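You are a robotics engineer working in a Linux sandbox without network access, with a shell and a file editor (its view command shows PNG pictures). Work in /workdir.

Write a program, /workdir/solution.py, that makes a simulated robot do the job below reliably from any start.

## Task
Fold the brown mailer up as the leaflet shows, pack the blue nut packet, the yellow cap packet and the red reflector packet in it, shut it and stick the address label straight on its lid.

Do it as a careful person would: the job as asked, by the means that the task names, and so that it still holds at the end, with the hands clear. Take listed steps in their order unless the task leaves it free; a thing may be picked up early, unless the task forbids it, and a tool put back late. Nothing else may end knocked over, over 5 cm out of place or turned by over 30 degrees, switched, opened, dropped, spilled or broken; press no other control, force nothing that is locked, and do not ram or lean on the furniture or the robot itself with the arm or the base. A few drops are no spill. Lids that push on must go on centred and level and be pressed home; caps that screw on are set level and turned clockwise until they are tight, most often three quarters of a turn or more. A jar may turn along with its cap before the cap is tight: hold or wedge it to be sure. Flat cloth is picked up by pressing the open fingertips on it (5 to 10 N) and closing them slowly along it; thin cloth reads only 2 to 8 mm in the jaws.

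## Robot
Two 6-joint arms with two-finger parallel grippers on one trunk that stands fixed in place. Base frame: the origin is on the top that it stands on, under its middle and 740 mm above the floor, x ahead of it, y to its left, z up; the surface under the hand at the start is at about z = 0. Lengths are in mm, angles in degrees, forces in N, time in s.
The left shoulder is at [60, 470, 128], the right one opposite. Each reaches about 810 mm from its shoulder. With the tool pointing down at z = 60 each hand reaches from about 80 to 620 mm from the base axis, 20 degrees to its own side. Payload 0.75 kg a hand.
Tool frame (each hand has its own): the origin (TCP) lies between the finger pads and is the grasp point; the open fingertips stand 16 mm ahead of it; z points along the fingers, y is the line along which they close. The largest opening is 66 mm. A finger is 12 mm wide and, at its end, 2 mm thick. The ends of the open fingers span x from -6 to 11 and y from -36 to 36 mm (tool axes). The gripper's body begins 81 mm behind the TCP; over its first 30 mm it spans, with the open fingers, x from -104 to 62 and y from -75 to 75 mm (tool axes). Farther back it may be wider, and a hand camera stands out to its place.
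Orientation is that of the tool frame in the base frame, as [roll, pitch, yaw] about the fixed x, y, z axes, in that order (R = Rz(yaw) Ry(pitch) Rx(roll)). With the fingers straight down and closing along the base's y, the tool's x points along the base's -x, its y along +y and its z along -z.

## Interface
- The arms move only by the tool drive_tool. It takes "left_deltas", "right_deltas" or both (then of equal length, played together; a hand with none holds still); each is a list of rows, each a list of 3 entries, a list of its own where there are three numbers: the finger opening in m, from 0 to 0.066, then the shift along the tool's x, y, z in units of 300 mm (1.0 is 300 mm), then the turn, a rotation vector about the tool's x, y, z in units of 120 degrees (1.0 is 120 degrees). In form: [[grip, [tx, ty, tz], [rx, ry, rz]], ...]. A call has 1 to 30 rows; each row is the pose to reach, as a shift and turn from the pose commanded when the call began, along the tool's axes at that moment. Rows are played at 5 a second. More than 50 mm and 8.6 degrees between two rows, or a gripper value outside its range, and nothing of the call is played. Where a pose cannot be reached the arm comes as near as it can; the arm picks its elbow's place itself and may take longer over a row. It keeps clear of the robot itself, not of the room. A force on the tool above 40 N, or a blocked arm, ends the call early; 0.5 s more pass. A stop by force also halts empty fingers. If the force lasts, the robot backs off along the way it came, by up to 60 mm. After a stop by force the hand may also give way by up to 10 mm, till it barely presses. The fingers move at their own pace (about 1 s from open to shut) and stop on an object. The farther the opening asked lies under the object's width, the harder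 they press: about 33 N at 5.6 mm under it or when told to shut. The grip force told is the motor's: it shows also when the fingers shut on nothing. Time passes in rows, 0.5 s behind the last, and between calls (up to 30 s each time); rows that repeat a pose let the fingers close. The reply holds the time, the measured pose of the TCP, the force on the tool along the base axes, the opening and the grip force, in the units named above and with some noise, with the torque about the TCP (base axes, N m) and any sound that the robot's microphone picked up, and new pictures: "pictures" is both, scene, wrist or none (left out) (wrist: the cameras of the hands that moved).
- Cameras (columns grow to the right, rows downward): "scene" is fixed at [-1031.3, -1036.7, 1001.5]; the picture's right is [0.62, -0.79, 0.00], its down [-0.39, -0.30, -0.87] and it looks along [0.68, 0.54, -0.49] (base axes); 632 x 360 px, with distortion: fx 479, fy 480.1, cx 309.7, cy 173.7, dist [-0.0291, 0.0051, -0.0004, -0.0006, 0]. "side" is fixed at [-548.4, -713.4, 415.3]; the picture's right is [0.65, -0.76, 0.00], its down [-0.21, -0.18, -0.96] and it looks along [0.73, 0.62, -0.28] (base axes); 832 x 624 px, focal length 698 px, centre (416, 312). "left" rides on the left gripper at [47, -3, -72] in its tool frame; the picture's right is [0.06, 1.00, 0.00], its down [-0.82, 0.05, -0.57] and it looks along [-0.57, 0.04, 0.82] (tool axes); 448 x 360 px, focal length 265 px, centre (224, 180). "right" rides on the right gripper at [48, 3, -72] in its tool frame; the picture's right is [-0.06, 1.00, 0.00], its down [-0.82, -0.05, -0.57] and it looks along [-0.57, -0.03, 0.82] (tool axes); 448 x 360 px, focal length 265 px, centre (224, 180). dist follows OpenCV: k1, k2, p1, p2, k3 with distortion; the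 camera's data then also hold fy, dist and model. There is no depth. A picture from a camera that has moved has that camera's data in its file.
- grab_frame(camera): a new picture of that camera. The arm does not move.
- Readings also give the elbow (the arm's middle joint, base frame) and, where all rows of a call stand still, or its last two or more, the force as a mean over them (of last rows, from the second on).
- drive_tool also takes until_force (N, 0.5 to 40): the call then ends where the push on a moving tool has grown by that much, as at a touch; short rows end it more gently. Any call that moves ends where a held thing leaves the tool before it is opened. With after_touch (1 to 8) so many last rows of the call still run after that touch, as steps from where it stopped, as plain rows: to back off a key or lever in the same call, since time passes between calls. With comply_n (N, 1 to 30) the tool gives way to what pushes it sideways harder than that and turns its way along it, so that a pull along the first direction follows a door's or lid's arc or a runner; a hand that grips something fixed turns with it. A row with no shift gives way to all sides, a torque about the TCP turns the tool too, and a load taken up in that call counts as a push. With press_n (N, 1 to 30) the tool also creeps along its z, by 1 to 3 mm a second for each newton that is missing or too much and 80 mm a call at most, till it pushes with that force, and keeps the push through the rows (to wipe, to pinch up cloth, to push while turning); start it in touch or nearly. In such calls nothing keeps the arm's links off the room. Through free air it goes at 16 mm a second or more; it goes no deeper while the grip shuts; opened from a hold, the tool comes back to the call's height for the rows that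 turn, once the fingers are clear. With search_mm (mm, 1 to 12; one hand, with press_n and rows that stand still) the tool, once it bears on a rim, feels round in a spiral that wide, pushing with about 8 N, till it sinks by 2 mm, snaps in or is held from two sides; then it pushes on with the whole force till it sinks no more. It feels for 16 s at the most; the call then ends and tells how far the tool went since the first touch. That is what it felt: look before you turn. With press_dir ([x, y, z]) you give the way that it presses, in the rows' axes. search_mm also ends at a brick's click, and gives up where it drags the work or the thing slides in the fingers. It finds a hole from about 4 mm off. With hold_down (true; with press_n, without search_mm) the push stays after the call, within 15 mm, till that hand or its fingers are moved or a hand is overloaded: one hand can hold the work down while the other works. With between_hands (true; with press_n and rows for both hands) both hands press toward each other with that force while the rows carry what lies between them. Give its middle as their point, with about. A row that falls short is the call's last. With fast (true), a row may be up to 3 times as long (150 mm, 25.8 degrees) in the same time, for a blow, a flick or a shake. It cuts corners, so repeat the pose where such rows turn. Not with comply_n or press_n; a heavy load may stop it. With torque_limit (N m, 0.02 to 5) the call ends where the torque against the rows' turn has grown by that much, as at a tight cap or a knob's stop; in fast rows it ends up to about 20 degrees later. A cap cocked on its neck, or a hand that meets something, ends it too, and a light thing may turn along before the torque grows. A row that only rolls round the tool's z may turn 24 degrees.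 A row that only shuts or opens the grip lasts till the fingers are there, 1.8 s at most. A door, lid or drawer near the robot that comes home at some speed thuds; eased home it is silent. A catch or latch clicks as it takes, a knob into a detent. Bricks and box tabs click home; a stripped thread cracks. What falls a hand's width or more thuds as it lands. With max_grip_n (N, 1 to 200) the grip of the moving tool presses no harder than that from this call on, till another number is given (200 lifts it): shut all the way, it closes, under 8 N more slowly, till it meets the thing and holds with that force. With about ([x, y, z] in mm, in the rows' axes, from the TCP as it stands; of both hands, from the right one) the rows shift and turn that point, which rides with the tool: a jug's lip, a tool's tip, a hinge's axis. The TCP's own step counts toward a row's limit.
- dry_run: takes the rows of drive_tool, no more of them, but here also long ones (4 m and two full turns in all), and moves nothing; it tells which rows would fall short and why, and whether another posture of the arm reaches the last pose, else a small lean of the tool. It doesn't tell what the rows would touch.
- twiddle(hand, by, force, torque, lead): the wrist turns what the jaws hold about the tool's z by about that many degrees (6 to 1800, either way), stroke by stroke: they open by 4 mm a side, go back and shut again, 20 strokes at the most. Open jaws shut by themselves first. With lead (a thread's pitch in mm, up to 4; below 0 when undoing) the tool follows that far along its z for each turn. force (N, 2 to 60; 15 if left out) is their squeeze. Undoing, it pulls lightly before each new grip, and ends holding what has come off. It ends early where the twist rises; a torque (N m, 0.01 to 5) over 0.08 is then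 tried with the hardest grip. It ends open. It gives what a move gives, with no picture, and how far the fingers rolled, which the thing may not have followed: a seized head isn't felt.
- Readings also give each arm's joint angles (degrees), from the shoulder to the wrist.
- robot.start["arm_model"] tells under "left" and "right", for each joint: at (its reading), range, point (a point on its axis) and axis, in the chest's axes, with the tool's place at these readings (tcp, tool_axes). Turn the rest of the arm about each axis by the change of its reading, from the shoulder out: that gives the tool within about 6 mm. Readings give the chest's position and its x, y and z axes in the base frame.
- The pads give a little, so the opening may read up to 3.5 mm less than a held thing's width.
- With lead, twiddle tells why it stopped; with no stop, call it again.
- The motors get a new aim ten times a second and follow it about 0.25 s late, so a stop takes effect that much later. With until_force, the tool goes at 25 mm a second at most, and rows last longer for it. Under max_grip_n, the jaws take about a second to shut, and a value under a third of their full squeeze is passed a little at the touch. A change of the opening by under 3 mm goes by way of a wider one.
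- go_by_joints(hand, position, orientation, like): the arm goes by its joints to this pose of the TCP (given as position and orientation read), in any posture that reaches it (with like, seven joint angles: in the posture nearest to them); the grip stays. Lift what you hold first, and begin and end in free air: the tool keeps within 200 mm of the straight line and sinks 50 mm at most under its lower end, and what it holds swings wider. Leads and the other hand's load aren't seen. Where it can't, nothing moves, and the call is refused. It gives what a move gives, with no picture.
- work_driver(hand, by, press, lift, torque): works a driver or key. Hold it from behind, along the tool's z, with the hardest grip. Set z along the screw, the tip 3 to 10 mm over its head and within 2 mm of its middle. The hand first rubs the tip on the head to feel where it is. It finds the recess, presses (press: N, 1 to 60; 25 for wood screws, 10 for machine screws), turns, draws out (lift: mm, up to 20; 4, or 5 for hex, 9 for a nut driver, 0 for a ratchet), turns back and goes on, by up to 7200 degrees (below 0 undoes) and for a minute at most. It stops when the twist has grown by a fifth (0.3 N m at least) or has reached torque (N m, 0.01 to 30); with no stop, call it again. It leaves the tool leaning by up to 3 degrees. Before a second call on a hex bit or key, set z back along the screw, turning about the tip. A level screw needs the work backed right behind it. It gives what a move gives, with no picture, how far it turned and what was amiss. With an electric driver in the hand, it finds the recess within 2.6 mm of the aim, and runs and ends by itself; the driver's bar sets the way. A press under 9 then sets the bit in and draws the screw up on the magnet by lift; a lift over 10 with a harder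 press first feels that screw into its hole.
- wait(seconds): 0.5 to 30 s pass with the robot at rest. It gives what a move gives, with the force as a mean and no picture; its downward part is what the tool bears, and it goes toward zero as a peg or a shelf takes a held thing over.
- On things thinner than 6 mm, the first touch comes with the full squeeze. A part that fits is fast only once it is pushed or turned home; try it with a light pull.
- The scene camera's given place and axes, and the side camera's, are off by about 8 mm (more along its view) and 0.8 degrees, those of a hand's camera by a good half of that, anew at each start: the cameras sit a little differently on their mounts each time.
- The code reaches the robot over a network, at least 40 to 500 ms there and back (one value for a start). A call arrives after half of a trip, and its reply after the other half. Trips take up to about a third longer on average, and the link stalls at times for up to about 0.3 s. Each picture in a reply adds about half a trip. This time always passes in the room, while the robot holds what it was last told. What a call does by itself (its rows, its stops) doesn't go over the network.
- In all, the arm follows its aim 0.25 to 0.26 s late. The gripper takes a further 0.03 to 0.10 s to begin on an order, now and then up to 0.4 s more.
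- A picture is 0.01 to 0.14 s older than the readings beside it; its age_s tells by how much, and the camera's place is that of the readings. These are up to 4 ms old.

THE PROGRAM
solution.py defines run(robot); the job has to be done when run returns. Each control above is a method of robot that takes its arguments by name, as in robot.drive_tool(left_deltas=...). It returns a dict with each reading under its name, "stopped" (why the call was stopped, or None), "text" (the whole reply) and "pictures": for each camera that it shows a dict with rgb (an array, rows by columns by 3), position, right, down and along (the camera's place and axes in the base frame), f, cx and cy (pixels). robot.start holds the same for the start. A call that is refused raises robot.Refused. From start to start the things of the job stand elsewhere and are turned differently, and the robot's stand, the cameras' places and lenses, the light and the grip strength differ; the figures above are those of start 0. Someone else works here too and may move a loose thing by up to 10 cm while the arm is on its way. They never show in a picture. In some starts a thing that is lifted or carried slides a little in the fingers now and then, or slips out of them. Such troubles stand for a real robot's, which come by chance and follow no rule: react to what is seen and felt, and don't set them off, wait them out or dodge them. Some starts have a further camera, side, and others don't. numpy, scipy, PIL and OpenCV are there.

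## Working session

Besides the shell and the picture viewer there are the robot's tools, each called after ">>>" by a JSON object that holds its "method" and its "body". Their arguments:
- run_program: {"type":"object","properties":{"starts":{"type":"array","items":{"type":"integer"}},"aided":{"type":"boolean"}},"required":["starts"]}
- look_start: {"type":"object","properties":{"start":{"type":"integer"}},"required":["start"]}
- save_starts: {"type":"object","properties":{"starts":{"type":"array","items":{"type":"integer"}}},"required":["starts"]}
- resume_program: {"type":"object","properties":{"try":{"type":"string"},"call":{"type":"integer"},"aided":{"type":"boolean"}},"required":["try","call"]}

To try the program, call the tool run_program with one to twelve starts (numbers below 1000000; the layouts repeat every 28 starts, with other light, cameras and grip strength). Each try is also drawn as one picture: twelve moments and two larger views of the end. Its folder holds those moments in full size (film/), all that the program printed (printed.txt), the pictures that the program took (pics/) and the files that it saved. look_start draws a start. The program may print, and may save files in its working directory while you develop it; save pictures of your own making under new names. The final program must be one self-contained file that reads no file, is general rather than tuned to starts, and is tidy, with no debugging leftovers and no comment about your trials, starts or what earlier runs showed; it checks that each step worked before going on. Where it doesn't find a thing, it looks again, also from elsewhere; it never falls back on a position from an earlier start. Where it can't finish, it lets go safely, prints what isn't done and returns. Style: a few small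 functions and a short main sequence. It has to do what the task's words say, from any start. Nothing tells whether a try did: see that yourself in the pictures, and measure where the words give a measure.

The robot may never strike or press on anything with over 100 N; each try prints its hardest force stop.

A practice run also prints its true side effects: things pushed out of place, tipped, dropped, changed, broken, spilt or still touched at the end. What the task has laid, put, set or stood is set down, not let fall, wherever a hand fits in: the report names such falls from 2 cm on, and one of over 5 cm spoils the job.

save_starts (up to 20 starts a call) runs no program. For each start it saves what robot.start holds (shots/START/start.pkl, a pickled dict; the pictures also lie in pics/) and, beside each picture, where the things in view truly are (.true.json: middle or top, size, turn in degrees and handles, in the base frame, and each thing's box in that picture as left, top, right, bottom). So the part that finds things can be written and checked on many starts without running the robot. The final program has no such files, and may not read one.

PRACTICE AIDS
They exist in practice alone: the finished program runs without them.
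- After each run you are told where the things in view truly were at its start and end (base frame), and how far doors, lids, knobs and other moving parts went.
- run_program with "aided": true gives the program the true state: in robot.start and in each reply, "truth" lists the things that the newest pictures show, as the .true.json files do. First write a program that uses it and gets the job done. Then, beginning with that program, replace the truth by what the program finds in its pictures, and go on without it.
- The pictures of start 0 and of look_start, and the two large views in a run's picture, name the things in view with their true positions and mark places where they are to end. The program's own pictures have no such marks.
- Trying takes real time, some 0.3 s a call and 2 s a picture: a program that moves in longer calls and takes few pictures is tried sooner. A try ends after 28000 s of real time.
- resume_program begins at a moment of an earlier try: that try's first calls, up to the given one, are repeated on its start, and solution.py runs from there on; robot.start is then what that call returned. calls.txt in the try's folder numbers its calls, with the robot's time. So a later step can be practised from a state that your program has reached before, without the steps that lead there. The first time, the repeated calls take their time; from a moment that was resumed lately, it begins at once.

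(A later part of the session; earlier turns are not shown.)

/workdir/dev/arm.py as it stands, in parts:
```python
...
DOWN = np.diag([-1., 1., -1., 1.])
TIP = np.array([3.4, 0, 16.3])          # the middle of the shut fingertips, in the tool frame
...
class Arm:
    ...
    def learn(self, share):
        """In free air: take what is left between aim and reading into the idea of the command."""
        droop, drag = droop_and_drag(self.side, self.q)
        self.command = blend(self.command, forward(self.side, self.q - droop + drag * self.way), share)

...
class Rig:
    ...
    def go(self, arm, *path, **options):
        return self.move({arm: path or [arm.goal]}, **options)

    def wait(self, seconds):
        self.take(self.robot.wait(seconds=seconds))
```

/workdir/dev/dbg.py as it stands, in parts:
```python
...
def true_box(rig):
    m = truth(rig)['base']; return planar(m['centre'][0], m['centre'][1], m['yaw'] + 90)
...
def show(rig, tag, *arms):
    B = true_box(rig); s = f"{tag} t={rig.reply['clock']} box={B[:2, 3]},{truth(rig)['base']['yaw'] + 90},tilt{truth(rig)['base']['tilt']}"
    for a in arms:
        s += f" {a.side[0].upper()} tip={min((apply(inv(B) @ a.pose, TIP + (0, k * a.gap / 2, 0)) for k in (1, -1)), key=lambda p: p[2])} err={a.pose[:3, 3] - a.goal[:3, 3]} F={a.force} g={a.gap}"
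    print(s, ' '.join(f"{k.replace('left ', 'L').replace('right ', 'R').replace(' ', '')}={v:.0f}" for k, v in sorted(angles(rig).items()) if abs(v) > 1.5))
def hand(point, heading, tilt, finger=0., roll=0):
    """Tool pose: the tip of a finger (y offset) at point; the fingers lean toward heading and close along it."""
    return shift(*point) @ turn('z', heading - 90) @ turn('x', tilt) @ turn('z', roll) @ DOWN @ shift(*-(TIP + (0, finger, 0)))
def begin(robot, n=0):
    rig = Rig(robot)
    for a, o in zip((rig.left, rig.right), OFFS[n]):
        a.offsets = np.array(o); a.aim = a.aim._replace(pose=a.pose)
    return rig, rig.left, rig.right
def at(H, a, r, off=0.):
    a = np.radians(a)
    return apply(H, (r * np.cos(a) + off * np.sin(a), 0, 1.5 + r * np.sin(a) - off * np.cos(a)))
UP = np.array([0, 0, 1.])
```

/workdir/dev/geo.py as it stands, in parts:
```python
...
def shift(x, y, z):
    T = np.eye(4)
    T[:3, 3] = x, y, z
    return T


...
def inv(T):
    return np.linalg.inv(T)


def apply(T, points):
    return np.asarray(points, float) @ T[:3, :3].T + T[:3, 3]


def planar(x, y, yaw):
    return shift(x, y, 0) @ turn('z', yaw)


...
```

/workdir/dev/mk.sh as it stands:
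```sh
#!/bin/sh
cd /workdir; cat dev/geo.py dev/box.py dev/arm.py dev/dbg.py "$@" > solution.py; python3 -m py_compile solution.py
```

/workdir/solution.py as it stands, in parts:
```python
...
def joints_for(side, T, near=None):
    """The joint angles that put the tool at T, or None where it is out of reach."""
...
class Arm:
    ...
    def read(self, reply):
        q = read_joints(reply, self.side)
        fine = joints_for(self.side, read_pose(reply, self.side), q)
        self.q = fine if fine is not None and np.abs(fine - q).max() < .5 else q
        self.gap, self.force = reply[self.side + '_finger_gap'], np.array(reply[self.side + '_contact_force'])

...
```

>>> {"method": "run_program", "body": {"starts": [0], "aided": true}}

```text
start 0: the program ran to its end; ended at 136 s after 37 calls; force stops 2, the hardest at 41 N; side effects: none; picture: runs/013_start0/film.png
truly, at the start (base frame, mm): brown mailer middle [102.0, 191.0, 2.0], turned -83.0 degrees; blue nut packet middle [17.0, -185.0, 20.0], turned 3.0 degrees; brown mailer inside top [106.0, 192.0, 3.0], turned -83.0 degrees; yellow cap packet middle [28.0, -265.0, 20.0], turned 7.0 degrees; red reflector packet middle [120.0, -217.0, 20.0], turned -83.0 degrees; address label middle [217.0, -209.0, 87.0], turned -85.0 degrees; brown mailer right lid wing middle [284.0, 103.0, 2.0], turned to 0.0 degrees (shut 90.0, open 0.0); brown mailer right back ear middle [200.0, 82.0, 2.0], turned to 0.0 degrees (shut 90.0, open 0.0); brown mailer right inner wall middle [124.0, -1.0, 2.0], turned to 0.0 degrees (shut 90.0, open 0.0); label feeder middle [260.0, -206.0, 49.0], turned -85.0 degrees; brown mailer right wall top middle [120.0, 31.0, 2.0], turned to 0.0 degrees (shut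 90.0, open 0.0); brown mailer right outer wall middle [116.0, 64.0, 2.0], turned to -0.0 degrees (shut 90.0, open 0.0); brown mailer lid middle [271.0, 211.0, 2.0], turned to -0.0 degrees (shut 90.0, open 0.0); mailer leaflet middle [520.0, 153.0, 133.0], turned -94.0 degrees; brown mailer back wall middle [187.0, 201.0, 2.0], turned to -0.0 degrees (shut 90.0, open 0.0); brown mailer tuck flap middle [351.0, 220.0, 2.0], turned to -0.0 degrees (shut 90.0, open 0.0)
truly, at the end (base frame, mm): brown mailer middle [112.0, 193.0, 2.0], turned -84.0 degrees; blue nut packet middle [17.0, -185.0, 20.0], turned 3.0 degrees; brown mailer inside top [116.0, 194.0, 3.0], turned -84.0 degrees; yellow cap packet middle [28.0, -265.0, 20.0], turned 7.0 degrees; red reflector packet middle [120.0, -217.0, 20.0], turned -83.0 degrees; address label middle [217.0, -209.0, 87.0], turned -85.0 degrees; brown mailer front wall middle [27.0, 184.0, 2.0], turned to 0.6 degrees (shut 90.0, open 0.0); brown mailer left front ear middle [15.0, 303.0, 2.0], turned to 0.4 degrees (shut 90.0, open 0.0); brown mailer left outer wall middle [98.0, 320.0, 2.0], turned to 0.7 degrees (shut 90.0, open 0.0); brown mailer left wall top middle [94.0, 353.0, 2.0], turned to 0.0 degrees (shut 90.0, open 0.0); brown mailer back wall middle [198.0, 203.0, 2.0], turned to -0.0 degrees (shut 90.0, open 0.0); brown mailer right front ear middle [42.0, 65.0, 2.0], turned to 0.2 degrees (shut 90.0, open 0.0); brown mailer left inner wall middle [91.0, 385.0, 3.0], turned to 0.0 degrees (shut 90.0, open 0.0); brown mailer left back ear middle [183.0, 322.0, 2.0], turned to 0.1 degrees (shut 90.0, open 0.0); brown mailer right outer wall middle [127.0, 66.0, 2.0], turned to 0.3 degrees (shut 90.0, open 0.0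); brown mailer right wall top middle [130.0, 33.0, 2.0], turned to -0.1 degrees (shut 90.0, open 0.0)
truly, parts that move: brown mailer right lid wing turns from 90 (shut) to 0 (open) degrees: 0 at the start, 0 to 0 on the way, 0 at the end; brown mailer right back ear turns from 90 (shut) to 0 (open) degrees: 0 at the start, 0 to 0.1 on the way, 0.1 at the end; brown mailer right inner wall turns from 90 (shut) to 0 (open) degrees: 0 at the start, 0 to 0 on the way, 0 at the end; brown mailer right wall top turns from 90 (shut) to 0 (open) degrees: 0 at the start, -0.1 to 0 on the way, -0.1 at the end; brown mailer right outer wall turns from 90 (shut) to 0 (open) degrees: -0 at the start, -0 to 0.4 on the way, 0.3 at the end; brown mailer lid turns from 90 (shut) to 0 (open) degrees: -0 at the start, -0 to -0 on the way, -0 at the end; brown mailer back wall turns from 90 (shut) to 0 (open) degrees: -0 at the start, -0 to 0.1 on the way, -0 at the end; brown mailer tuck flap turns from 90 (shut) to 0 (open) degrees: -0 at the start, -0 to -0 on the way, -0 at the end
  -4.2 17.2] 0.1
roll35 t=20.5 box=[ 96. 193.],7.0,tilt0 L tip=[-53.5  47.1   3.1] err=[ 0.6  4.8 -5.1] F=[0.1 0.8 5.3] g=44.4 
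   tips [ 2.7 -4.8  3.1 39.4 -4.8 28.1] 0.0
roll50 t=22.4 box=[ 97. 193.],7.0,tilt0 L tip=[-51.4  46.5   3.9] err=[ 1.6  4.3 -5.7] F=[-0.2  1.6  1.6] g=44.9 
   tips [-0.4 -4.1  3.9 29.3 -4.4 37.6] 0.1
rel t=26.5 box=[ 98. 192.],7.0,tilt0 L tip=[-49.8  44.1  14.1] err=[-0.2  0.6 -0.9] F=[ 1.7 -2.  -0.9] g=66.0 
up t=28.8 box=[ 98. 192.],7.0,tilt0 L tip=[-49.9  43.   71.6] err=[-0.1 -0.6  1.7] F=[0.5 1.6 0.2] g=66.0 
straddle t=31.8 box=[ 98. 192.],7.0,tilt0 L tip=[-49.4  45.1   8.7] err=[0.1 1.6 0.7] F=[-0.7 -0.5  0.6] g=66.0 
   tips [-3.3 -1.6  8.7 62.7 -1.5  8.7] 0.1
closed t=36.5 box=[ 98. 192.],7.0,tilt0 L tip=[-55.6  44.7   6.4] err=[-0.2  1.3 -1.5] F=[-0.3 -3.2 -1. ] g=5.8 
   tips [-2.9 -1.2  6.4  2.9 -1.2  6.4] 0.0
fold90 t=39.3 box=[ 98. 192.],7.0,tilt0 L tip=[-52.4  47.1   7.9] err=[-0.2  3.5 -1.7] F=[-0.5 -1.3 -1.1] g=0.0 
rel90 t=43.0 box=[ 91. 191.],7.0,tilt0 L tip=[-78.7  44.1   9.7] err=[-0.2  0.4  0.3] F=[-1.1 -2.1 -0.9] g=66.0 
fold105 t=47.6 box=[ 91. 191.],7.0,tilt0 L tip=[-43.7  45.6   8.3] err=[-0.6  1.9 -0.9] F=[-0.8 -0.3  0.6] g=0.0 
rel105 t=50.8 box=[ 91. 191.],7.0,tilt0 L tip=[-78.3  44.    8.6] err=[ 0.2  0.5 -0.8] F=[-0.6 -2.7  0.4] g=66.0 
fold120 t=56.3 box=[ 91. 191.],7.0,tilt0 L tip=[-40.6  44.8   7.5] err=[ 0.8  1.2 -0.9] F=[-1.3  2.2  1.2] g=0.0 
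rel120 t=59.6 box=[ 92. 191.],7.0,tilt0 L tip=[-78.9  41.9  11. ] err=[ 0.8 -1.7  1.7] F=[ 1.2  2.6 -0.2] g=66.0 
fold135 t=66.2 box=[ 92. 191.],7.0,tilt0 L tip=[-39.8  43.6   6.7] err=[ 1.   0.1 -0.3] F=[-1.5  1.8  0. ] g=0.0 
rel135 t=70.2 box=[108. 194.],7.0,tilt0 L tip=[-96.   41.6  10.2] err=[-0.1 -0.9  0.8] F=[ 0.7  1.9 -0.4] g=66.0 
stopped in row 20 (left hand): the force on the tool passed its limit at 41 N (the readings are from after the stop); the commanded pose is now the measured one
fold148 t=78.2 box=[108. 193.],7.0,tilt0 L tip=[-55.1  42.   15.8] err=[0. 0. 0.] F=[-0.9  0.1  4.7] g=0.0 
stopped in row 3 (left hand): the force on the tool passed its limit at 40 N (the readings are from after the stop); the commanded pose is now the measured one
rel148 t=81.5 box=[112. 193.],7.0,tilt0 L tip=[-49.   41.4   4.1] err=[0. 0. 0.] F=[-0.1  1.7  0.5] g=61.0 
off t=83.5 box=[112. 193.],6.0,tilt0 L tip=[-98.7  40.7  90.4] err=[ 1.9 -1.5 -1. ] F=[ 0.1  0.3 -1.6] g=66.0 
wait t=109.6 box=[112. 193.],6.0,tilt0 
wait t=135.4 box=[112. 193.],6.0,tilt0
```

```bash
cd /workdir; cat runs/013_start0/printed.txt | cut -c1-200 | head -16
```

```text
near t=7.9 box=[102. 191.],7.0,tilt0 L tip=[-119.1   42.9   10. ] err=[ 0.5 -1.9  2.2] F=[-1.2 -0.4  0.7] g=66.0 
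   tips [-3.4  2.2 12.4 62.6  2.1 10. ] 0.0
press t=10.5 box=[102. 191.],7.0,tilt0 L tip=[-119.4   46.3   -0.1] err=[-0.1  1.4 -1.1] F=[ 1.8  1.1 24.3] g=66.0 
   tips [-3.  -1.5  1.9 62.9 -1.3 -0.1] 0.1
close t=12.6 box=[102. 191.],7.0,tilt0 L tip=[-115.7   46.1   -0.1] err=[-0.3  1.2 -1.2] F=[-0.6 -1.8 16.8] g=62.2 
   tips [-2.9 -1.5  1.8 59.2 -1.1 -0.1] 5.6
roll4 t=14.8 box=[ 99. 191.],7.0,tilt0 L tip=[-54.4  46.6   2.2] err=[ 3.6  2.3 -1.4] F=[ 1.3 -0.9  4.1] g=46.3 
   tips [ 0.9 -1.9  2.2 47.1 -1.7  5.2] 0.3
roll10 t=16.6 box=[ 98. 192.],7.0,tilt0 L tip=[-54.6  46.5   2. ] err=[ 1.6  3.1 -2.4] F=[-2.5 -4.1 14.4] g=47.8 
   tips [ 2.  -3.   2.  49.1 -3.  10. ] 0.0
roll20 t=18.3 box=[ 96. 192.],7.0,tilt0 L tip=[-54.6  47.4   2.3] err=[ 0.5  4.1 -3.8] F=[ 0.3 -0.9  5. ] g=44.6 
   tips [ 4.  -4.1  2.3 46.  -4.2 17.2] 0.1
roll35 t=20.5 box=[ 96. 193.],7.0,tilt0 L tip=[-53.5  47.1   3.1] err=[ 0.6  4.8 -5.1] F=[0.1 0.8 5.3] g=44.4 
   tips [ 2.7 -4.8  3.1 39.4 -4.8 28.1] 0.0
roll50 t=22.4 box=[ 97. 193.],7.0,tilt0 L tip=[-51.4  46.5   3.9] err=[ 1.6  4.3 -5.7] F=[-0.2  1.6  1.6] g=44.9 
   tips [-0.4 -4.1  3.9 29.3 -4.4 37.6] 0.1
```

```bash
cd /workdir; cat > dev/e7.py <<'E'
def run(robot):
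    rig, L, R = begin(robot)
    def tips(): print('   tips', apply(inv(H) @ L.pose, [TIP + (0, k * L.gap / 2, 0) for k in (1, -1)]).ravel(), rig.reply['left_gripper_force'], rig.reply['left_torque'])
    def span(tilt, g, x=-3., z=3.): return H @ hand((x, 0, z), 180, tilt, finger=g / 2)
    def press(n): return dict(press_n=n, press_dir=(L.command[:3, :3].T @ -UP).tolist())
    rig.go(L, shift(200, 250, 220) @ DOWN)
    for squeeze, down in ((13, 25), (9, 25), (20, 30)):
        B = true_box(rig)
        H = B @ planar(-56.5, 45, 180); length = 59
        rig.go(L, span(2.8, 66, z=60), free=True, grip=66)
        L.learn(1)
        rig.go(L, span(2.8, 66, z=8), mm=12, free=True, pictures='wrist'); show(rig, 'near', L); tips()
        rig.go(L, *[span(2.8, 66, z=6)] * 10, **press(down)); show(rig, 'press', L); tips(); print(rig.reply['text'][:300])
        rig.go(L, *[span(2.8, 62, z=6)] * 6, grip=45, max_grip_n=squeeze, **press(down)); show(rig, 'close', L); tips()
        for a in (1.5, 0, -1.5, -3, -6, -10, -20, -35, -50):
            rig.go(L, span(a, 62, z=6), degrees=1.5, **press(down)); show(rig, f'roll{a}', L); tips()
            if L.gap < 57: break
        ok = L.gap >= 57
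        rig.go(L, *[span(a, 66, z=6)] * 3, span(a, 66, z=30), grip=66, max_grip_n=200); show(rig, 'rel', L)
        if ok: break
E
dev/mk.sh dev/e7.py
```

```text
(no output)
```

>>> {"method": "run_program", "body": {"starts": [0], "aided": true}}

```text
start 0: the program ran to its end; ended at 34 s after 19 calls; force stops 4, the hardest at 48 N; side effects: none; picture: runs/014_start0/film.png
truly, at the start (base frame, mm): brown mailer middle [102.0, 191.0, 2.0], turned -83.0 degrees; blue nut packet middle [17.0, -185.0, 20.0], turned 3.0 degrees; brown mailer inside top [106.0, 192.0, 3.0], turned -83.0 degrees; yellow cap packet middle [28.0, -265.0, 20.0], turned 7.0 degrees; red reflector packet middle [120.0, -217.0, 20.0], turned -83.0 degrees; address label middle [217.0, -209.0, 87.0], turned -85.0 degrees; brown mailer right lid wing middle [284.0, 103.0, 2.0], turned to 0.0 degrees (shut 90.0, open 0.0); brown mailer right back ear middle [200.0, 82.0, 2.0], turned to 0.0 degrees (shut 90.0, open 0.0); brown mailer right inner wall middle [124.0, -1.0, 2.0], turned to 0.0 degrees (shut 90.0, open 0.0); label feeder middle [260.0, -206.0, 49.0], turned -85.0 degrees; brown mailer right wall top middle [120.0, 31.0, 2.0], turned to 0.0 degrees (shut 90.0, open 0.0); brown mailer right outer wall middle [116.0, 64.0, 2.0], turned to -0.0 degrees (shut 90.0, open 0.0); brown mailer lid middle [271.0, 211.0, 2.0], turned to -0.0 degrees (shut 90.0, open 0.0); mailer leaflet middle [520.0, 153.0, 133.0], turned -94.0 degrees; brown mailer back wall middle [187.0, 201.0, 2.0], turned to -0.0 degrees (shut 90.0, open 0.0); brown mailer tuck flap middle [351.0, 220.0, 2.0], turned to -0.0 degrees (shut 90.0, open 0.0)
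truly, at the end (base frame, mm): brown mailer middle [99.0, 190.0, 2.0], turned -84.0 degrees; blue nut packet middle [17.0, -185.0, 20.0], turned 3.0 degrees; brown mailer inside top [103.0, 190.0, 3.0], turned -84.0 degrees; yellow cap packet middle [28.0, -265.0, 20.0], turned 7.0 degrees; red reflector packet middle [120.0, -217.0, 20.0], turned -83.0 degrees; address label middle [217.0, -209.0, 87.0], turned -85.0 degrees; brown mailer front wall middle [14.0, 180.0, 2.0], turned to 0.0 degrees (shut 90.0, open 0.0); brown mailer left front ear middle [2.0, 299.0, 2.0], turned to 1.3 degrees (shut 90.0, open 0.0); brown mailer left outer wall middle [85.0, 317.0, 2.0], turned to 0.2 degrees (shut 90.0, open 0.0); brown mailer right front ear middle [29.0, 61.0, 2.0], turned to 0.0 degrees (shut 90.0, open 0.0); brown mailer left wall top middle [81.0, 350.0, 2.0], turned to 0.0 degrees (shut 90.0, open 0.0); brown mailer back wall middle [185.0, 200.0, 2.0], turned to -0.1 degrees (shut 90.0, open 0.0); brown mailer right outer wall middle [114.0, 63.0, 2.0], turned to 0.3 degrees (shut 90.0, open 0.0); brown mailer left inner wall middle [78.0, 382.0, 2.0], turned to 0.0 degrees (shut 90.0, open 0.0); brown mailer left back ear middle [170.0, 318.0, 2.0], turned to 0.6 degrees (shut 90.0, open 0.0); brown mailer right wall top middle [117.0, 30.0, 2.0], turned to 0.0 degrees (shut 90.0, open 0.0)
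truly, parts that move: brown mailer right lid wing turns from 90 (shut) to 0 (open) degrees: 0 at the start, 0 to 0 on the way, 0 at the end; brown mailer right back ear turns from 90 (shut) to 0 (open) degrees: 0 at the start, 0 to 0 on the way, 0 at the end; brown mailer right inner wall turns from 90 (shut) to 0 (open) degrees: 0 at the start, 0 to 0 on the way, 0 at the end; brown mailer right wall top turns from 90 (shut) to 0 (open) degrees: 0 at the start, 0 to 0 on the way, 0 at the end; brown mailer right outer wall turns from 90 (shut) to 0 (open) degrees: -0 at the start, -0 to 0.3 on the way, 0.3 at the end; brown mailer lid turns from 90 (shut) to 0 (open) degrees: -0 at the start, -0 to -0 on the way, -0 at the end; brown mailer back wall turns from 90 (shut) to 0 (open) degrees: -0 at the start, -0.1 to 0.1 on the way, -0.1 at the end; brown mailer tuck flap turns from 90 (shut) to 0 (open) degrees: -0 at the start, -0 to -0 on the way, -0 at the end
 tool passed its limit at 46 N (the readings are from after the stop); the commanded pose is now the measured one
press t=20.0 box=[ 99. 190.],7.0,tilt0 L tip=[-120.    43.3   -1.4] err=[0. 0. 0.] F=[-0.5  0.8  6.5] g=65.8 
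   tips [-2.2  1.1  1.7 63.5  1.7 -1.4] 0.0 [0.01, -0.19, 0.07]
clock: 20.0
left_position: [7.8, 218.1, 15.4]
left_orientation: [176.4, 0.4, 96.6]
left_contact_force: [-0.5, 0.8, 6.5]
left_mean force: [0.2, 4.53, 17.89]
left_torque: [0.01, -0.19, 0.07]
left_finger_gap: 65.8
left_gripper_force: 0.0
left_joint angles: [104.4, -1.7, 0.0, 137.4, -5.0, 45.3, 24.6]
le
close t=22.1 box=[ 99. 190.],7.0,tilt0 L tip=[-105.5   46.     4.3] err=[1.2 1.  1. ] F=[-0.2 -0.5 -1.9] g=44.9 
   tips [ 4.1 -0.7  6.6 49.  -1.   4.3] 0.1 [0.0, 0.04, 0.01]
roll1.5 t=23.3 box=[ 99. 190.],7.0,tilt0 L tip=[-108.4   41.7    4.2] err=[-0.9 -3.2 -0.6] F=[-0.4 -0.8  1.6] g=44.9 
   tips [ 7.   3.3  5.  51.9  3.3  4.2] 0.0 [0.12, -0.05, -0.03]
rel t=25.2 box=[ 99. 190.],7.0,tilt0 L tip=[-121.9   43.3   24.8] err=[-2.3 -1.9 -3.6] F=[ 0.5 -2.2 -2.1] g=65.8 
near t=28.1 box=[ 99. 190.],7.0,tilt0 L tip=[-118.9   46.5    5.7] err=[0.2 1.5 0.9] F=[ 0.4 -0.5  1.7] g=65.8 
   tips [-3.3 -1.3  8.9 62.4 -1.5  5.7] 0.1 [0.11, 0.02, 0.01]
stopped in row 4 (left hand): the force on the tool passed its limit at 46 N (the readings are from after the stop); the commanded pose is now the measured one
press t=30.0 box=[ 99. 190.],7.0,tilt0 L tip=[-119.1   45.9   -1.3] err=[0. 0. 0.] F=[-0.6  0.9  4.6] g=65.8 
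   tips [-3.1 -0.9  2.  62.6 -0.9 -1.3] 0.1 [0.04, -0.19, 0.04]
clock: 30.0
left_position: [8.4, 220.5, 15.6]
left_orientation: [176.3, 0.3, 96.0]
left_contact_force: [-0.6, 0.9, 4.6]
left_mean force: [1.06, 6.57, 19.98]
left_torque: [0.04, -0.19, 0.04]
left_finger_gap: 65.8
left_gripper_force: 0.1
left_joint angles: [104.5, -1.9, 0.0, 137.8, -5.0, 45.4, 24.1]
l
close t=32.1 box=[101. 191.],6.0,tilt0 L tip=[-112.7   33.6    1.2] err=[-2.1 -8.7 -2.4] F=[ 1.9  7.5 19.6] g=44.4 
   tips [ 9.1  9.   2.8 53.5  8.7  1.2] 0.1 [0.32, 0.36, -0.11]
roll1.5 t=33.1 box=[101. 191.],6.0,tilt0 L tip=[-112.7   33.7    1.4] err=[-2.1 -8.7 -3.4] F=[ 2.2  9.4 36.7] g=44.2 
   tips [ 9.2  9.2  2.  53.4  8.6  1.4] 0.0 [0.56, 0.29, -0.2]
stopped in row 2 (left hand): the force on the tool passed its limit at 42 N (the readings are from after the stop); the commanded pose is now the measured one
rel t=34.2 box=[ 99. 190.],6.0,tilt0 L tip=[-112.4   32.2    1.7] err=[0. 0. 0.] F=[-0.7 -0.1  1.2] g=52.8
```

```bash
cd /workdir; cat runs/014_start0/printed.txt | cut -c1-300 | head -36
```

```text
near t=8.1 box=[102. 191.],7.0,tilt0 L tip=[-120.1   46.     4. ] err=[-0.8  0.8 -0.9] F=[-0.2 -0.3  2.6] g=66.0 
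   tips [-2.3 -0.7  6.9 63.6 -1.   4. ] 0.1 [0.09, -0.01, -0.01]
stopped in row 4 (left hand): the force on the tool passed its limit at 48 N (the readings are from after the stop); the commanded pose is now the measured one
press t=9.9 box=[102. 191.],7.0,tilt0 L tip=[-120.1   44.2   -1.3] err=[0. 0. 0.] F=[-1.4  1.2  7. ] g=66.0 
   tips [-2.3 -0.8  1.8 63.6  0.8 -1.3] 0.0 [0.04, -0.18, 0.06]
clock: 9.9
left_position: [10.7, 220.5, 15.5]
left_orientation: [176.4, 0.3, 97.4]
left_contact_force: [-1.4, 1.2, 7.0]
left_mean force: [-0.65, 6.75, 22.32]
left_torque: [0.04, -0.18, 0.06]
left_finger_gap: 66.0
left_gripper_force: 0.0
left_joint angles: [103.9, -2.1, 0.0, 137.9, -4.8, 45.4, 24.6]

close t=12.5 box=[104. 190.],6.0,tilt0 L tip=[-111.2   37.6    1.4] err=[-0.7 -6.8 -2.1] F=[ 1.6  6.8 17.7] g=45.1 
   tips [ 7.1  7.3  3.2 52.2  6.7  1.4] 0.0 [0.26, 0.37, -0.11]
roll1.5 t=13.6 box=[104. 190.],6.0,tilt0 L tip=[-111.2   37.6    1.5] err=[-0.9 -6.7 -3.2] F=[ 2.1  7.3 32. ] g=44.9 
   tips [ 7.3  7.4  2.4 52.2  6.7  1.5] 0.1 [0.41, 0.67, -0.16]
rel t=15.3 box=[ 99. 190.],7.0,tilt0 L tip=[-117.6   44.5   13.2] err=[ -1.2  -1.3 -15.1] F=[-0.4 -0.6 -2.7] g=65.8 
near t=18.2 box=[ 99. 190.],7.0,tilt0 L tip=[-119.9   42.9    5.4] err=[-0.4 -2.1  0.8] F=[ 0.9 -0.8  1. ] g=65.8 
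   tips [-2.3  2.1  8.9 63.4  2.1  5.4] 0.1 [0.09, 0.01, 0.0]
stopped in row 4 (left hand): the force on the tool passed its limit at 46 N (the readings are from after the stop); the commanded pose is now the measured one
press t=20.0 box=[ 99. 190.],7.0,tilt0 L tip=[-120.    43.3   -1.4] err=[0. 0. 0.] F=[-0.5  0.8  6.5] g=65.8 
   tips [-2.2  1.1  1.7 63.5  1.7 -1.4] 0.0 [0.01, -0.19, 0.07]
clock: 20.0
left_position: [7.8, 218.1, 15.4]
left_orientation: [176.4, 0.4, 96.6]
left_contact_force: [-0.5, 0.8, 6.5]
left_mean force: [0.2, 4.53, 17.89]
left_torque: [0.01, -0.19, 0.07]
left_finger_gap: 65.8
left_gripper_force: 0.0
left_joint angles: [104.4, -1.7, 0.0, 137.4, -5.0, 45.3, 24.6]
le
close t=22.1 box=[ 99. 190.],7.0,tilt0 L tip=[-105.5   46.     4.3] err=[1.2 1.  1. ] F=[-0.2 -0.5 -1.9] g=44.9 
```

```bash
cd /workdir
cat > dev/e7.py <<'E'
def run(robot):
    rig, L, R = begin(robot)
    def tips(): print('   tips', apply(inv(H) @ L.pose, [TIP + (0, k * L.gap / 2, 0) for k in (1, -1)]).ravel(), rig.reply['left_gripper_force'])
    def span(tilt, g, x=-3., z=3.): return H @ hand((x, 0, z), 180, tilt, finger=g / 2)
    B = true_box(rig); G = hand((0, 30, 3), 0, 0)
    rig.go(L, shift(200, 250, 220) @ DOWN, shift(0, 0, 60) @ B @ G, shift(0, 0, 8) @ B @ G, free=True)
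    rig.go(L, B @ G, (B @ G, -15 * UP), mm=3, pictures='wrist'); show(rig, 'press', L)
    rig.go(L, planar(45, 210, 7) @ G, mm=5); show(rig, 'dragged', L)
    rig.go(L, (L.goal, 0 * UP), shift(0, 0, 60) @ L.goal, pictures='wrist'); show(rig, 'off', L)
    B = true_box(rig); H = B @ planar(-56.5, 45, 180)
    rig.go(L, span(8, 66, z=60), span(8, 66, z=18), free=True, pictures='wrist')
    L.bearing = 32
    rig.go(L, span(8, 66), (span(8, 66), -18 * UP), mm=3); show(rig, 'press', L); tips()
    rig.go(L, *[span(8, 62)] * 6, grip=45, max_grip_n=8); show(rig, 'close', L); tips()
    for a in (-4, 0, 4, 10, 20, 35, 50):
        rig.go(L, span(-a, 62), degrees=3); show(rig, f'roll{a}', L); tips()
    rig.go(L, pictures='wrist')
    rig.go(L, *[span(-50, 66)] * 3, (span(-50, 66), 0 * UP), span(-25, 66, z=8), grip=66, max_grip_n=200); show(rig, 'rel', L)
    L.bearing = 0
    B = true_box(rig); H = B @ planar(-56.5, 45, 180)
    def pinch(a, depth=10): return H @ hand(at(np.eye(4), a, depth), 180, 90 - a)
    rig.go(L, span(0, 66, x=-3, z=8), mm=8); show(rig, 'straddle', L); tips()
    L.bearing = 10
    for g in (60, 50, 40, 30, 20, 10):
        rig.go(L, *[(span(0, g, x=-4, z=3), -10 * UP, g)] * 3); show(rig, 'closing', L); tips()
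    L.bearing = 0
    for top in (90, 105, 120, 135, 145):
        rig.go(L, *[(pinch(90, 10), 0 * UP)] * 4, grip=0)
        rig.go(L, *[(pinch(a, 10), -4 * UP) for a in range(90, top + 1, 3)]); show(rig, f'fold{top}', L)
        rig.go(L, *[(pinch(top, 10), -0 * UP)] * 3, grip=40); show(rig, f'open{top}', L)
        rig.go(L, *[pinch(90, 10)] * 2, grip=66); show(rig, f'rel{top}', L)
        B = true_box(rig); H = B @ planar(-56.5, 45, 180)
    rig.go(L, pinch(90, 90), pictures='wrist'); show(rig, 'off', L)
    for i in range(2): rig.wait(25); show(rig, 'wait')
E
dev/mk.sh dev/e7.py
```

```text
(no output)
```

>>> {"method": "run_program", "body": {"starts": [0], "aided": true}}

```text
start 0: the program ran to its end; ended at 144 s after 46 calls; force stops 3, the hardest at 58 N; side effects: none; picture: runs/015_start0/film.png
truly, at the start (base frame, mm): brown mailer middle [102.0, 191.0, 2.0], turned -83.0 degrees; blue nut packet middle [17.0, -185.0, 20.0], turned 3.0 degrees; brown mailer inside top [106.0, 192.0, 3.0], turned -83.0 degrees; yellow cap packet middle [28.0, -265.0, 20.0], turned 7.0 degrees; red reflector packet middle [120.0, -217.0, 20.0], turned -83.0 degrees; address label middle [217.0, -209.0, 87.0], turned -85.0 degrees; brown mailer right lid wing middle [284.0, 103.0, 2.0], turned to 0.0 degrees (shut 90.0, open 0.0); brown mailer right back ear middle [200.0, 82.0, 2.0], turned to 0.0 degrees (shut 90.0, open 0.0); brown mailer right inner wall middle [124.0, -1.0, 2.0], turned to 0.0 degrees (shut 90.0, open 0.0); label feeder middle [260.0, -206.0, 49.0], turned -85.0 degrees; brown mailer right wall top middle [120.0, 31.0, 2.0], turned to 0.0 degrees (shut 90.0, open 0.0); brown mailer right outer wall middle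 [116.0, 64.0, 2.0], turned to -0.0 degrees (shut 90.0, open 0.0); brown mailer lid middle [271.0, 211.0, 2.0], turned to -0.0 degrees (shut 90.0, open 0.0); mailer leaflet middle [520.0, 153.0, 133.0], turned -94.0 degrees; brown mailer back wall middle [187.0, 201.0, 2.0], turned to -0.0 degrees (shut 90.0, open 0.0); brown mailer tuck flap middle [351.0, 220.0, 2.0], turned to -0.0 degrees (shut 90.0, open 0.0)
truly, at the end (base frame, mm): brown mailer middle [80.0, 203.0, 2.0], turned -84.0 degrees; blue nut packet middle [17.0, -185.0, 20.0], turned 3.0 degrees; brown mailer inside top [84.0, 203.0, 3.0], turned -84.0 degrees; yellow cap packet middle [28.0, -265.0, 20.0], turned 7.0 degrees; red reflector packet middle [120.0, -217.0, 20.0], turned -83.0 degrees; address label middle [217.0, -209.0, 87.0], turned -85.0 degrees; brown mailer front wall middle [-5.0, 193.0, 2.0], turned to 0.3 degrees (shut 90.0, open 0.0); brown mailer left front ear middle [-17.0, 313.0, 2.0], turned to 0.1 degrees (shut 90.0, open 0.0); brown mailer left outer wall middle [66.0, 330.0, 2.0], turned to 0.3 degrees (shut 90.0, open 0.0); brown mailer left wall top middle [63.0, 363.0, 2.0], turned to 0.0 degrees (shut 90.0, open 0.0); brown mailer back wall middle [166.0, 212.0, 2.0], turned to -0.0 degrees (shut 90.0, open 0.0); brown mailer right front ear middle [9.0, 74.0, 2.0], turned to 0.1 degrees (shut 90.0, open 0.0); brown mailer left back ear middle [151.0, 331.0, 2.0], turned to 0.0 degrees (shut 90.0, open 0.0); brown mailer left inner wall middle [59.0, 395.0, 2.0], turned to -0.0 degrees (shut 90.0, open 0.0); brown mailer right outer wall middle [95.0, 76.0, 2.0], turned to 0.1 degrees (shut 90.0, open 0.0); brown mailer right wall top middle [98.0, 43.0, 2.0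], turned to 0.0 degrees (shut 90.0, open 0.0)
truly, parts that move: brown mailer right lid wing turns from 90 (shut) to 0 (open) degrees: 0 at the start, 0 to 0 on the way, 0 at the end; brown mailer right back ear turns from 90 (shut) to 0 (open) degrees: 0 at the start, 0 to 0.1 on the way, 0.1 at the end; brown mailer right inner wall turns from 90 (shut) to 0 (open) degrees: 0 at the start, 0 to 0 on the way, 0 at the end; brown mailer right wall top turns from 90 (shut) to 0 (open) degrees: 0 at the start, 0 to 0 on the way, 0 at the end; brown mailer right outer wall turns from 90 (shut) to 0 (open) degrees: -0 at the start, -0 to 0.2 on the way, 0.1 at the end; brown mailer lid turns from 90 (shut) to 0 (open) degrees: -0 at the start, -0 to -0 on the way, -0 at the end; brown mailer back wall turns from 90 (shut) to 0 (open) degrees: -0 at the start, -0 to 0.1 on the way, -0 at the end; brown mailer tuck flap turns from 90 (shut) to 0 (open) degrees: -0 at the start, -0 to -0 on the way, -0 at the end
 box=[ 69. 203.],7.0,tilt0 L tip=[-52.2  47.2   3.1] err=[0.1 2.1 0.2] F=[-0.6 -3.1 -1.4] g=19.9 
   tips [-4.3 -2.2  3.1 15.6 -2.2  3.2] 0.0
closing t=47.1 box=[ 69. 203.],7.0,tilt0 L tip=[-52.5  47.    3.3] err=[-0.2  1.9  0.3] F=[-0.7 -2.9 -0.7] g=10.1 
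   tips [-4.  -2.   3.3  6.1 -2.   3.4] 0.2
fold90 t=50.3 box=[ 69. 203.],7.0,tilt0 L tip=[-57.3  43.6  15.7] err=[-0.5 -1.4  4.2] F=[ 0.  -0.8 -0.7] g=0.0 
open90 t=51.7 box=[ 69. 203.],7.0,tilt0 L tip=[-37.3  43.   15.9] err=[-0.5 -1.9  4.6] F=[-0.7  0.5 -1.3] g=40.1 
rel90 t=53.4 box=[ 69. 203.],7.0,tilt0 L tip=[-24.3  42.4  16.4] err=[-0.4 -2.4  5.2] F=[ 0.3  0.8 -1.1] g=66.0 
fold105 t=57.9 box=[ 69. 203.],7.0,tilt0 L tip=[-54.8  44.9  14.7] err=[-0.8 -0.2  3.5] F=[-0.6 -0.4 -0.2] g=0.0 
open105 t=59.4 box=[ 69. 203.],7.0,tilt0 L tip=[-36.   44.7   9.6] err=[-1.1 -0.4  3.9] F=[ 0.  -1.1 -2.5] g=40.1 
rel105 t=61.1 box=[ 69. 203.],7.0,tilt0 L tip=[-25.3  42.5  17. ] err=[-1.2 -2.6  5.9] F=[1.2 2.  0.8] g=66.0 
fold120 t=66.7 box=[ 69. 203.],7.0,tilt0 L tip=[-51.9  45.4  12.9] err=[-0.4  0.3  2.7] F=[ 0.5 -0.6  0.8] g=0.0 
open120 t=68.2 box=[ 69. 203.],7.0,tilt0 L tip=[-35.5  45.5   3.2] err=[-1.1  0.2  3. ] F=[1.  0.1 1.1] g=39.8 
rel120 t=70.3 box=[ 75. 203.],6.0,tilt0 L tip=[-31.2  43.3  15.7] err=[-0.6 -1.9  4.5] F=[0.5 2.6 0. ] g=66.0 
fold135 t=76.1 box=[ 75. 203.],6.0,tilt0 L tip=[-49.6  42.5  12.3] err=[ 0.1 -2.4  3.7] F=[-0.4  1.4  0.7] g=0.0 
open135 t=77.5 box=[ 75. 203.],6.0,tilt0 L tip=[-40.9  41.7   3.2] err=[-4.  -3.6  8.2] F=[-3.   3.2 10.6] g=38.4 
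stopped in row 4 (left hand): the force on the tool passed its limit at 40 N (the readings are from after the stop); the commanded pose is now the measured one
rel135 t=79.0 box=[ 77. 203.],6.0,tilt0 L tip=[-40.3  41.7   3.1] err=[0. 0. 0.] F=[0.2 0.2 6. ] g=65.0 
fold145 t=86.7 box=[ 77. 203.],6.0,tilt0 L tip=[-46.8  41.9   9.5] err=[ 1.8 -2.8  2.2] F=[-2.2  4.8 17.7] g=0.0 
open145 t=88.1 box=[ 77. 203.],6.0,tilt0 L tip=[-40.5  41.3   3.2] err=[-1.3 -3.8 10.6] F=[-0.9  8.1 32.1] g=36.0 
stopped in row 1 (left hand): the force on the tool passed its limit at 58 N (the readings are from after the stop); the commanded pose is now the measured one
rel145 t=89.2 box=[ 77. 203.],6.0,tilt0 L tip=[-41.4  41.3   4.7] err=[0. 0. 0.] F=[-0.6  0.7 -0.3] g=37.9 
off t=92.1 box=[ 80. 203.],6.0,tilt0 L tip=[-26.   44.4  91.5] err=[ 0.7 -0.8  0.2] F=[ 0.4 -0.3 -2.5] g=66.0 
wait t=118.1 box=[ 80. 203.],6.0,tilt0 
wait t=143.9 box=[ 80. 203.],6.0,tilt0
```

```bash
cd /workdir; cat runs/015_start0/printed.txt | cut -c1-300 | head -30
```

```text
press t=8.1 box=[102. 191.],7.0,tilt0 L tip=[-32.7  30.8   2. ] err=[ 0.2  0.6 -0.8] F=[-1.6  0.1 12.8] g=66.0 
dragged t=11.7 box=[ 63. 203.],7.0,tilt0 L tip=[-46.3  40.2   1.8] err=[ 3.3  1.7 -0.8] F=[ 2.5 -3.2  5. ] g=65.8 
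off t=13.8 box=[ 62. 203.],7.0,tilt0 L tip=[-49.5  38.6  62.8] err=[-0.6 -0.4  0. ] F=[-0.5 -0.4 -2.3] g=66.0 
stopped in row 10 (left hand): the force on the tool passed its limit at 41 N (the readings are from after the stop); the commanded pose is now the measured one
press t=19.1 box=[ 62. 203.],7.0,tilt0 L tip=[-119.    45.3   -1.5] err=[0. 0. 0.] F=[ 0.9 -0.2  5.6] g=65.8 
   tips [-2.6  0.9  7.7 62.5 -0.3 -1.5] 0.1
close t=21.2 box=[ 69. 203.],7.0,tilt0 L tip=[-115.8   45.4   -0.7] err=[-2.1 -0.5  3.6] F=[-1.  -1.1  0.7] g=45.1 
   tips [ 7.6  0.1  5.1 52.3  0.5 -0.7] 0.0
roll-4 t=22.5 box=[ 69. 203.],7.0,tilt0 L tip=[-115.5   45.2    2.9] err=[-1.4 -0.8  3.5] F=[-1.7 -2.7 -1.1] g=45.1 
   tips [ 7.   0.6  5.8 52.1  0.7  2.9] 0.1
roll0 t=23.7 box=[ 69. 203.],7.0,tilt0 L tip=[-70.7  45.5   6.6] err=[-1.7 -0.6  3.7] F=[-0.4 -2.4 -0.2] g=45.1 
   tips [ 7.3  0.4  6.6 52.4  0.5  6.8] 0.0
roll4 t=25.0 box=[ 69. 203.],7.0,tilt0 L tip=[-70.1  45.1   6.7] err=[-1.1 -0.8  3.2] F=[-1. -3.  0.] g=45.1 
   tips [ 6.7  0.7  6.7 51.7  0.8  9.9] 0.1
roll10 t=26.4 box=[ 69. 203.],7.0,tilt0 L tip=[-69.5  45.3   8.4] err=[-0.6 -0.6  4.1] F=[ 0.4 -1.9  0.2] g=45.1 
   tips [ 6.1  0.6  8.4 50.5  0.6 16.5] 0.0
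roll20 t=28.0 box=[ 69. 203.],7.0,tilt0 L tip=[-69.4  44.9   9.8] err=[-0.7 -1.   4. ] F=[-0.4 -1.9 -1.3] g=45.1 
   tips [ 5.9  1.   9.8 48.2  0.9 25.4] 0.1
roll35 t=30.1 box=[ 69. 203.],7.0,tilt0 L tip=[-68.1  44.4  11.8] err=[-0.5 -1.2  4.1] F=[-0.8 -1.5  1.6] g=45.1 
   tips [ 4.7  1.4 11.8 41.5  1.2 37.9] 0.1
roll50 t=32.0 box=[ 69. 203.],7.0,tilt0 L tip=[-67.4  44.6  13.4] err=[-1.3 -1.2  4. ] F=[-1.2  1.4 -0.3] g=45.1 
   tips [ 4.   1.3 13.4 32.9  1.1 48. ] 0.1
rel t=36.0 box=[ 69. 203.],7.0,tilt0 L tip=[-62.5  44.1  11.9] err=[-1.5 -1.9  4.2] F=[ 1.3  0.9 -2.4] g=66.0 
straddle t=37.9 box=[ 69. 203.],7.0,tilt0 L tip=[-56.2  42.5  12.8] err=[-2.1 -2.6  5.3] F=[0.8 1.9 0.1] g=66.0 
   tips [-0.3  2.5 12.8 65.7  2.6 13.7] 0.1
closing t=39.8 box=[ 69. 203.],7.0,tilt0 L tip=[-52.3  45.9   3.9] err=[0.1 0.9 1. ] F=[ 0.6 -0.8  1.4] g=60.0 
   tips [-4.2 -0.9  3.9 55.8 -1.   4.1] 0.0
closing t=41.2 box=[ 69. 203.],7.0,tilt0 L tip=[-52.6  46.1   3.1] err=[-0.2  1.1  0.1] F=[-0.9 -2.7 -1.7] g=49.9 
   tips [-3.9 -1.1  3.1 46.  -1.3  3.1] 0.0
closing t=42.7 box=[ 69. 203.],7.0,tilt0 L tip=[-52.8  45.7   4. ] err=[-0.4  0.7  1.1] F=[-0.9 -2.7 -1.2] g=40.1 
```

```bash
cd /workdir; cat >> dev/dbg.py <<'E'
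def bear(rig, arm, want, tries=3):
    for _ in range(tries):
        if abs(want - arm.force[2]) < 3: return
        rig.go(arm, push=arm.aim.push - UP * (want - arm.force[2]) * .8)
E
cat > dev/e7.py <<'E'
def run(robot):
    rig, L, R = begin(robot)
    def tips(): print('   tips', apply(inv(H) @ L.pose, [TIP + (0, s * k * L.gap / 2, 0) for k in (1, -1)]).ravel(), rig.reply['left_gripper_force'], L.aim.push)
    def span(tilt, g, x=-3., z=2.): return H @ hand((x, 0, z), 180, tilt, finger=s * g / 2, roll=90 - 90 * s)
    rig.go(L, shift(250, 100, 220) @ DOWN)
    for crease, length, squeeze, s in (((0, -163.7, -90), 57.3, 9, -1), ((225, 0, 0), 52, 9, -1)):
      for squeeze in (9, 15):
        B = true_box(rig); H = B @ planar(*crease); g = length + 3
        rig.go(L, shift(0, 0, 80) @ L.goal, span(2.5, 66, z=80), span(2.5, 66, z=20), free=True, grip=66)
        rig.go(L, span(2.5, 66, z=8), mm=12, free=True, pictures='wrist'); show(rig, 'near', L); tips()
        L.bearing = 30 * s
        rig.go(L, span(2.5, 66), (span(2.5, 66), -16 * UP), mm=3); bear(rig, L, 22); show(rig, 'press', L); tips()
        rig.go(L, *[span(2.5, g)] * 6, grip=40, max_grip_n=squeeze); bear(rig, L, 22); show(rig, 'close', L); tips()
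        for a in (1, -.5, -2, -4, -7, -12, -20, -35, -50):
            rig.go(L, span(a, g), degrees=2); show(rig, f'roll{a}', L); tips(); bear(rig, L, 22)
            if L.gap < length - 3: break
        ok = L.gap >= length - 3
        rig.go(L, *[span(a, 66)] * 3, (span(a, 66), 0 * UP), span(a * .6, 66, z=8), grip=66, max_grip_n=200); show(rig, 'rel', L)
        if ok:
            rig.go(L, span(0, 66, z=8), (span(0, 66), -15 * UP)); show(rig, 'straddle', L)
            for g in (55, 45, 35, 25, 15):
                rig.go(L, *[span(0, g)] * 3, grip=g); show(rig, 'closing', L); tips()
            rig.go(L, *[span(0, 66)] * 3, (span(0, 66), 0 * UP), span(0, 66, z=20), grip=66); show(rig, 'open', L)
            break
E
dev/mk.sh dev/e7.py; python3 - <<'E'
src=open('/workdir/solution.py').read(); exec(src)
B=planar(102,191,7)
for c in ((0, -163.7, -90),(225,0,0)):
  for s in (1,-1):
    print(c,s,[joints_for('left',B@planar(*c)@hand((-3,0,2),180,t,finger=s*33,roll=90-90*s)) for t in (2,-50)])
E
```

```text
(0, -163.7, -90) 1 [array([-81.7,  33. ,  82.8,   0.1,  66.2, -88.7]), array([ -80.9,   12.2,  131.6, -173.2,   13.9,   84.8])]
(0, -163.7, -90) -1 [array([-82.5,  32.9,  82.8,   0. ,  66.2,  90.5]), None]
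(225, 0, 0) 1 [array([ -38.9,   17.6,  109.1,   -1.8,   54.8, -134.8]), array([-66. ,  11.3, 133.2,  75.4,  49.2, 137.2])]
(225, 0, 0) -1 [array([-39.6,  18.3, 107.8,  -1.8,  55.2,  44.5]), array([-66.3,  12.1, 131.8,  74.7,  49.5, -42.2])]
```

```bash
cd /workdir; python3 - <<'E'
s=open('dev/e7.py').read()
s=s.replace("rig, L, R = begin(robot)","rig, L0, R = begin(robot); L = L0")
s=s.replace("rig.reply['left_gripper_force']","rig.reply[L.side + '_gripper_force']")
s=s.replace("    rig.go(L, shift(250, 100, 220) @ DOWN)\n","    rig.go(L, shift(300, 250, 220) @ DOWN)\n")
s=s.replace("for crease, length, squeeze, s in (((0, -163.7, -90), 57.3, 9, -1), ((225, 0, 0), 52, 9, -1)):","for crease, length, L, s in (((225, 0, 0), 52, L0, -1), ((0, -163.7, -90), 57.3, R, 1)):\n      if L is R: rig.go(L0, shift(0, 0, 150) @ L0.goal); rig.go(R, shift(250, -100, 220) @ DOWN)")
open('dev/e7.py','w').write(s)
E
dev/mk.sh dev/e7.py; python3 - <<'E'
src=open('/workdir/solution.py').read(); exec(src)
B=planar(102,191,7)
for c in ((0, -163.7, -90),):
  for s in (1,-1):
    print(c,s,[joints_for('right',B@planar(*c)@hand((-3,0,2),180,t,finger=s*33,roll=90-90*s)) for t in (2,-30,-40,-50)])
E
```

```text
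(0, -163.7, -90) 1 [array([81.4, 30.1, 87.9,  0.6, 60.1, 74.1]), array([ 84.6,  57.6,  38.7,  -6.7, 113. ,  76.6]), None, None]
(0, -163.7, -90) -1 [array([  82.2,   29.8,   88.4,    0.6,   59.9, -105.1]), array([  85.2,   57. ,   39.8,   -6.3,  112.5, -102.7]), None, None]
```

```bash
cd /workdir; sed -i 's/((0, -163.7, -90), 57.3, R, 1)/((0, -163.7, -90), 57.3, L0, -1)/' dev/e7.py; dev/mk.sh dev/e7.py
```

```text
(no output)
```

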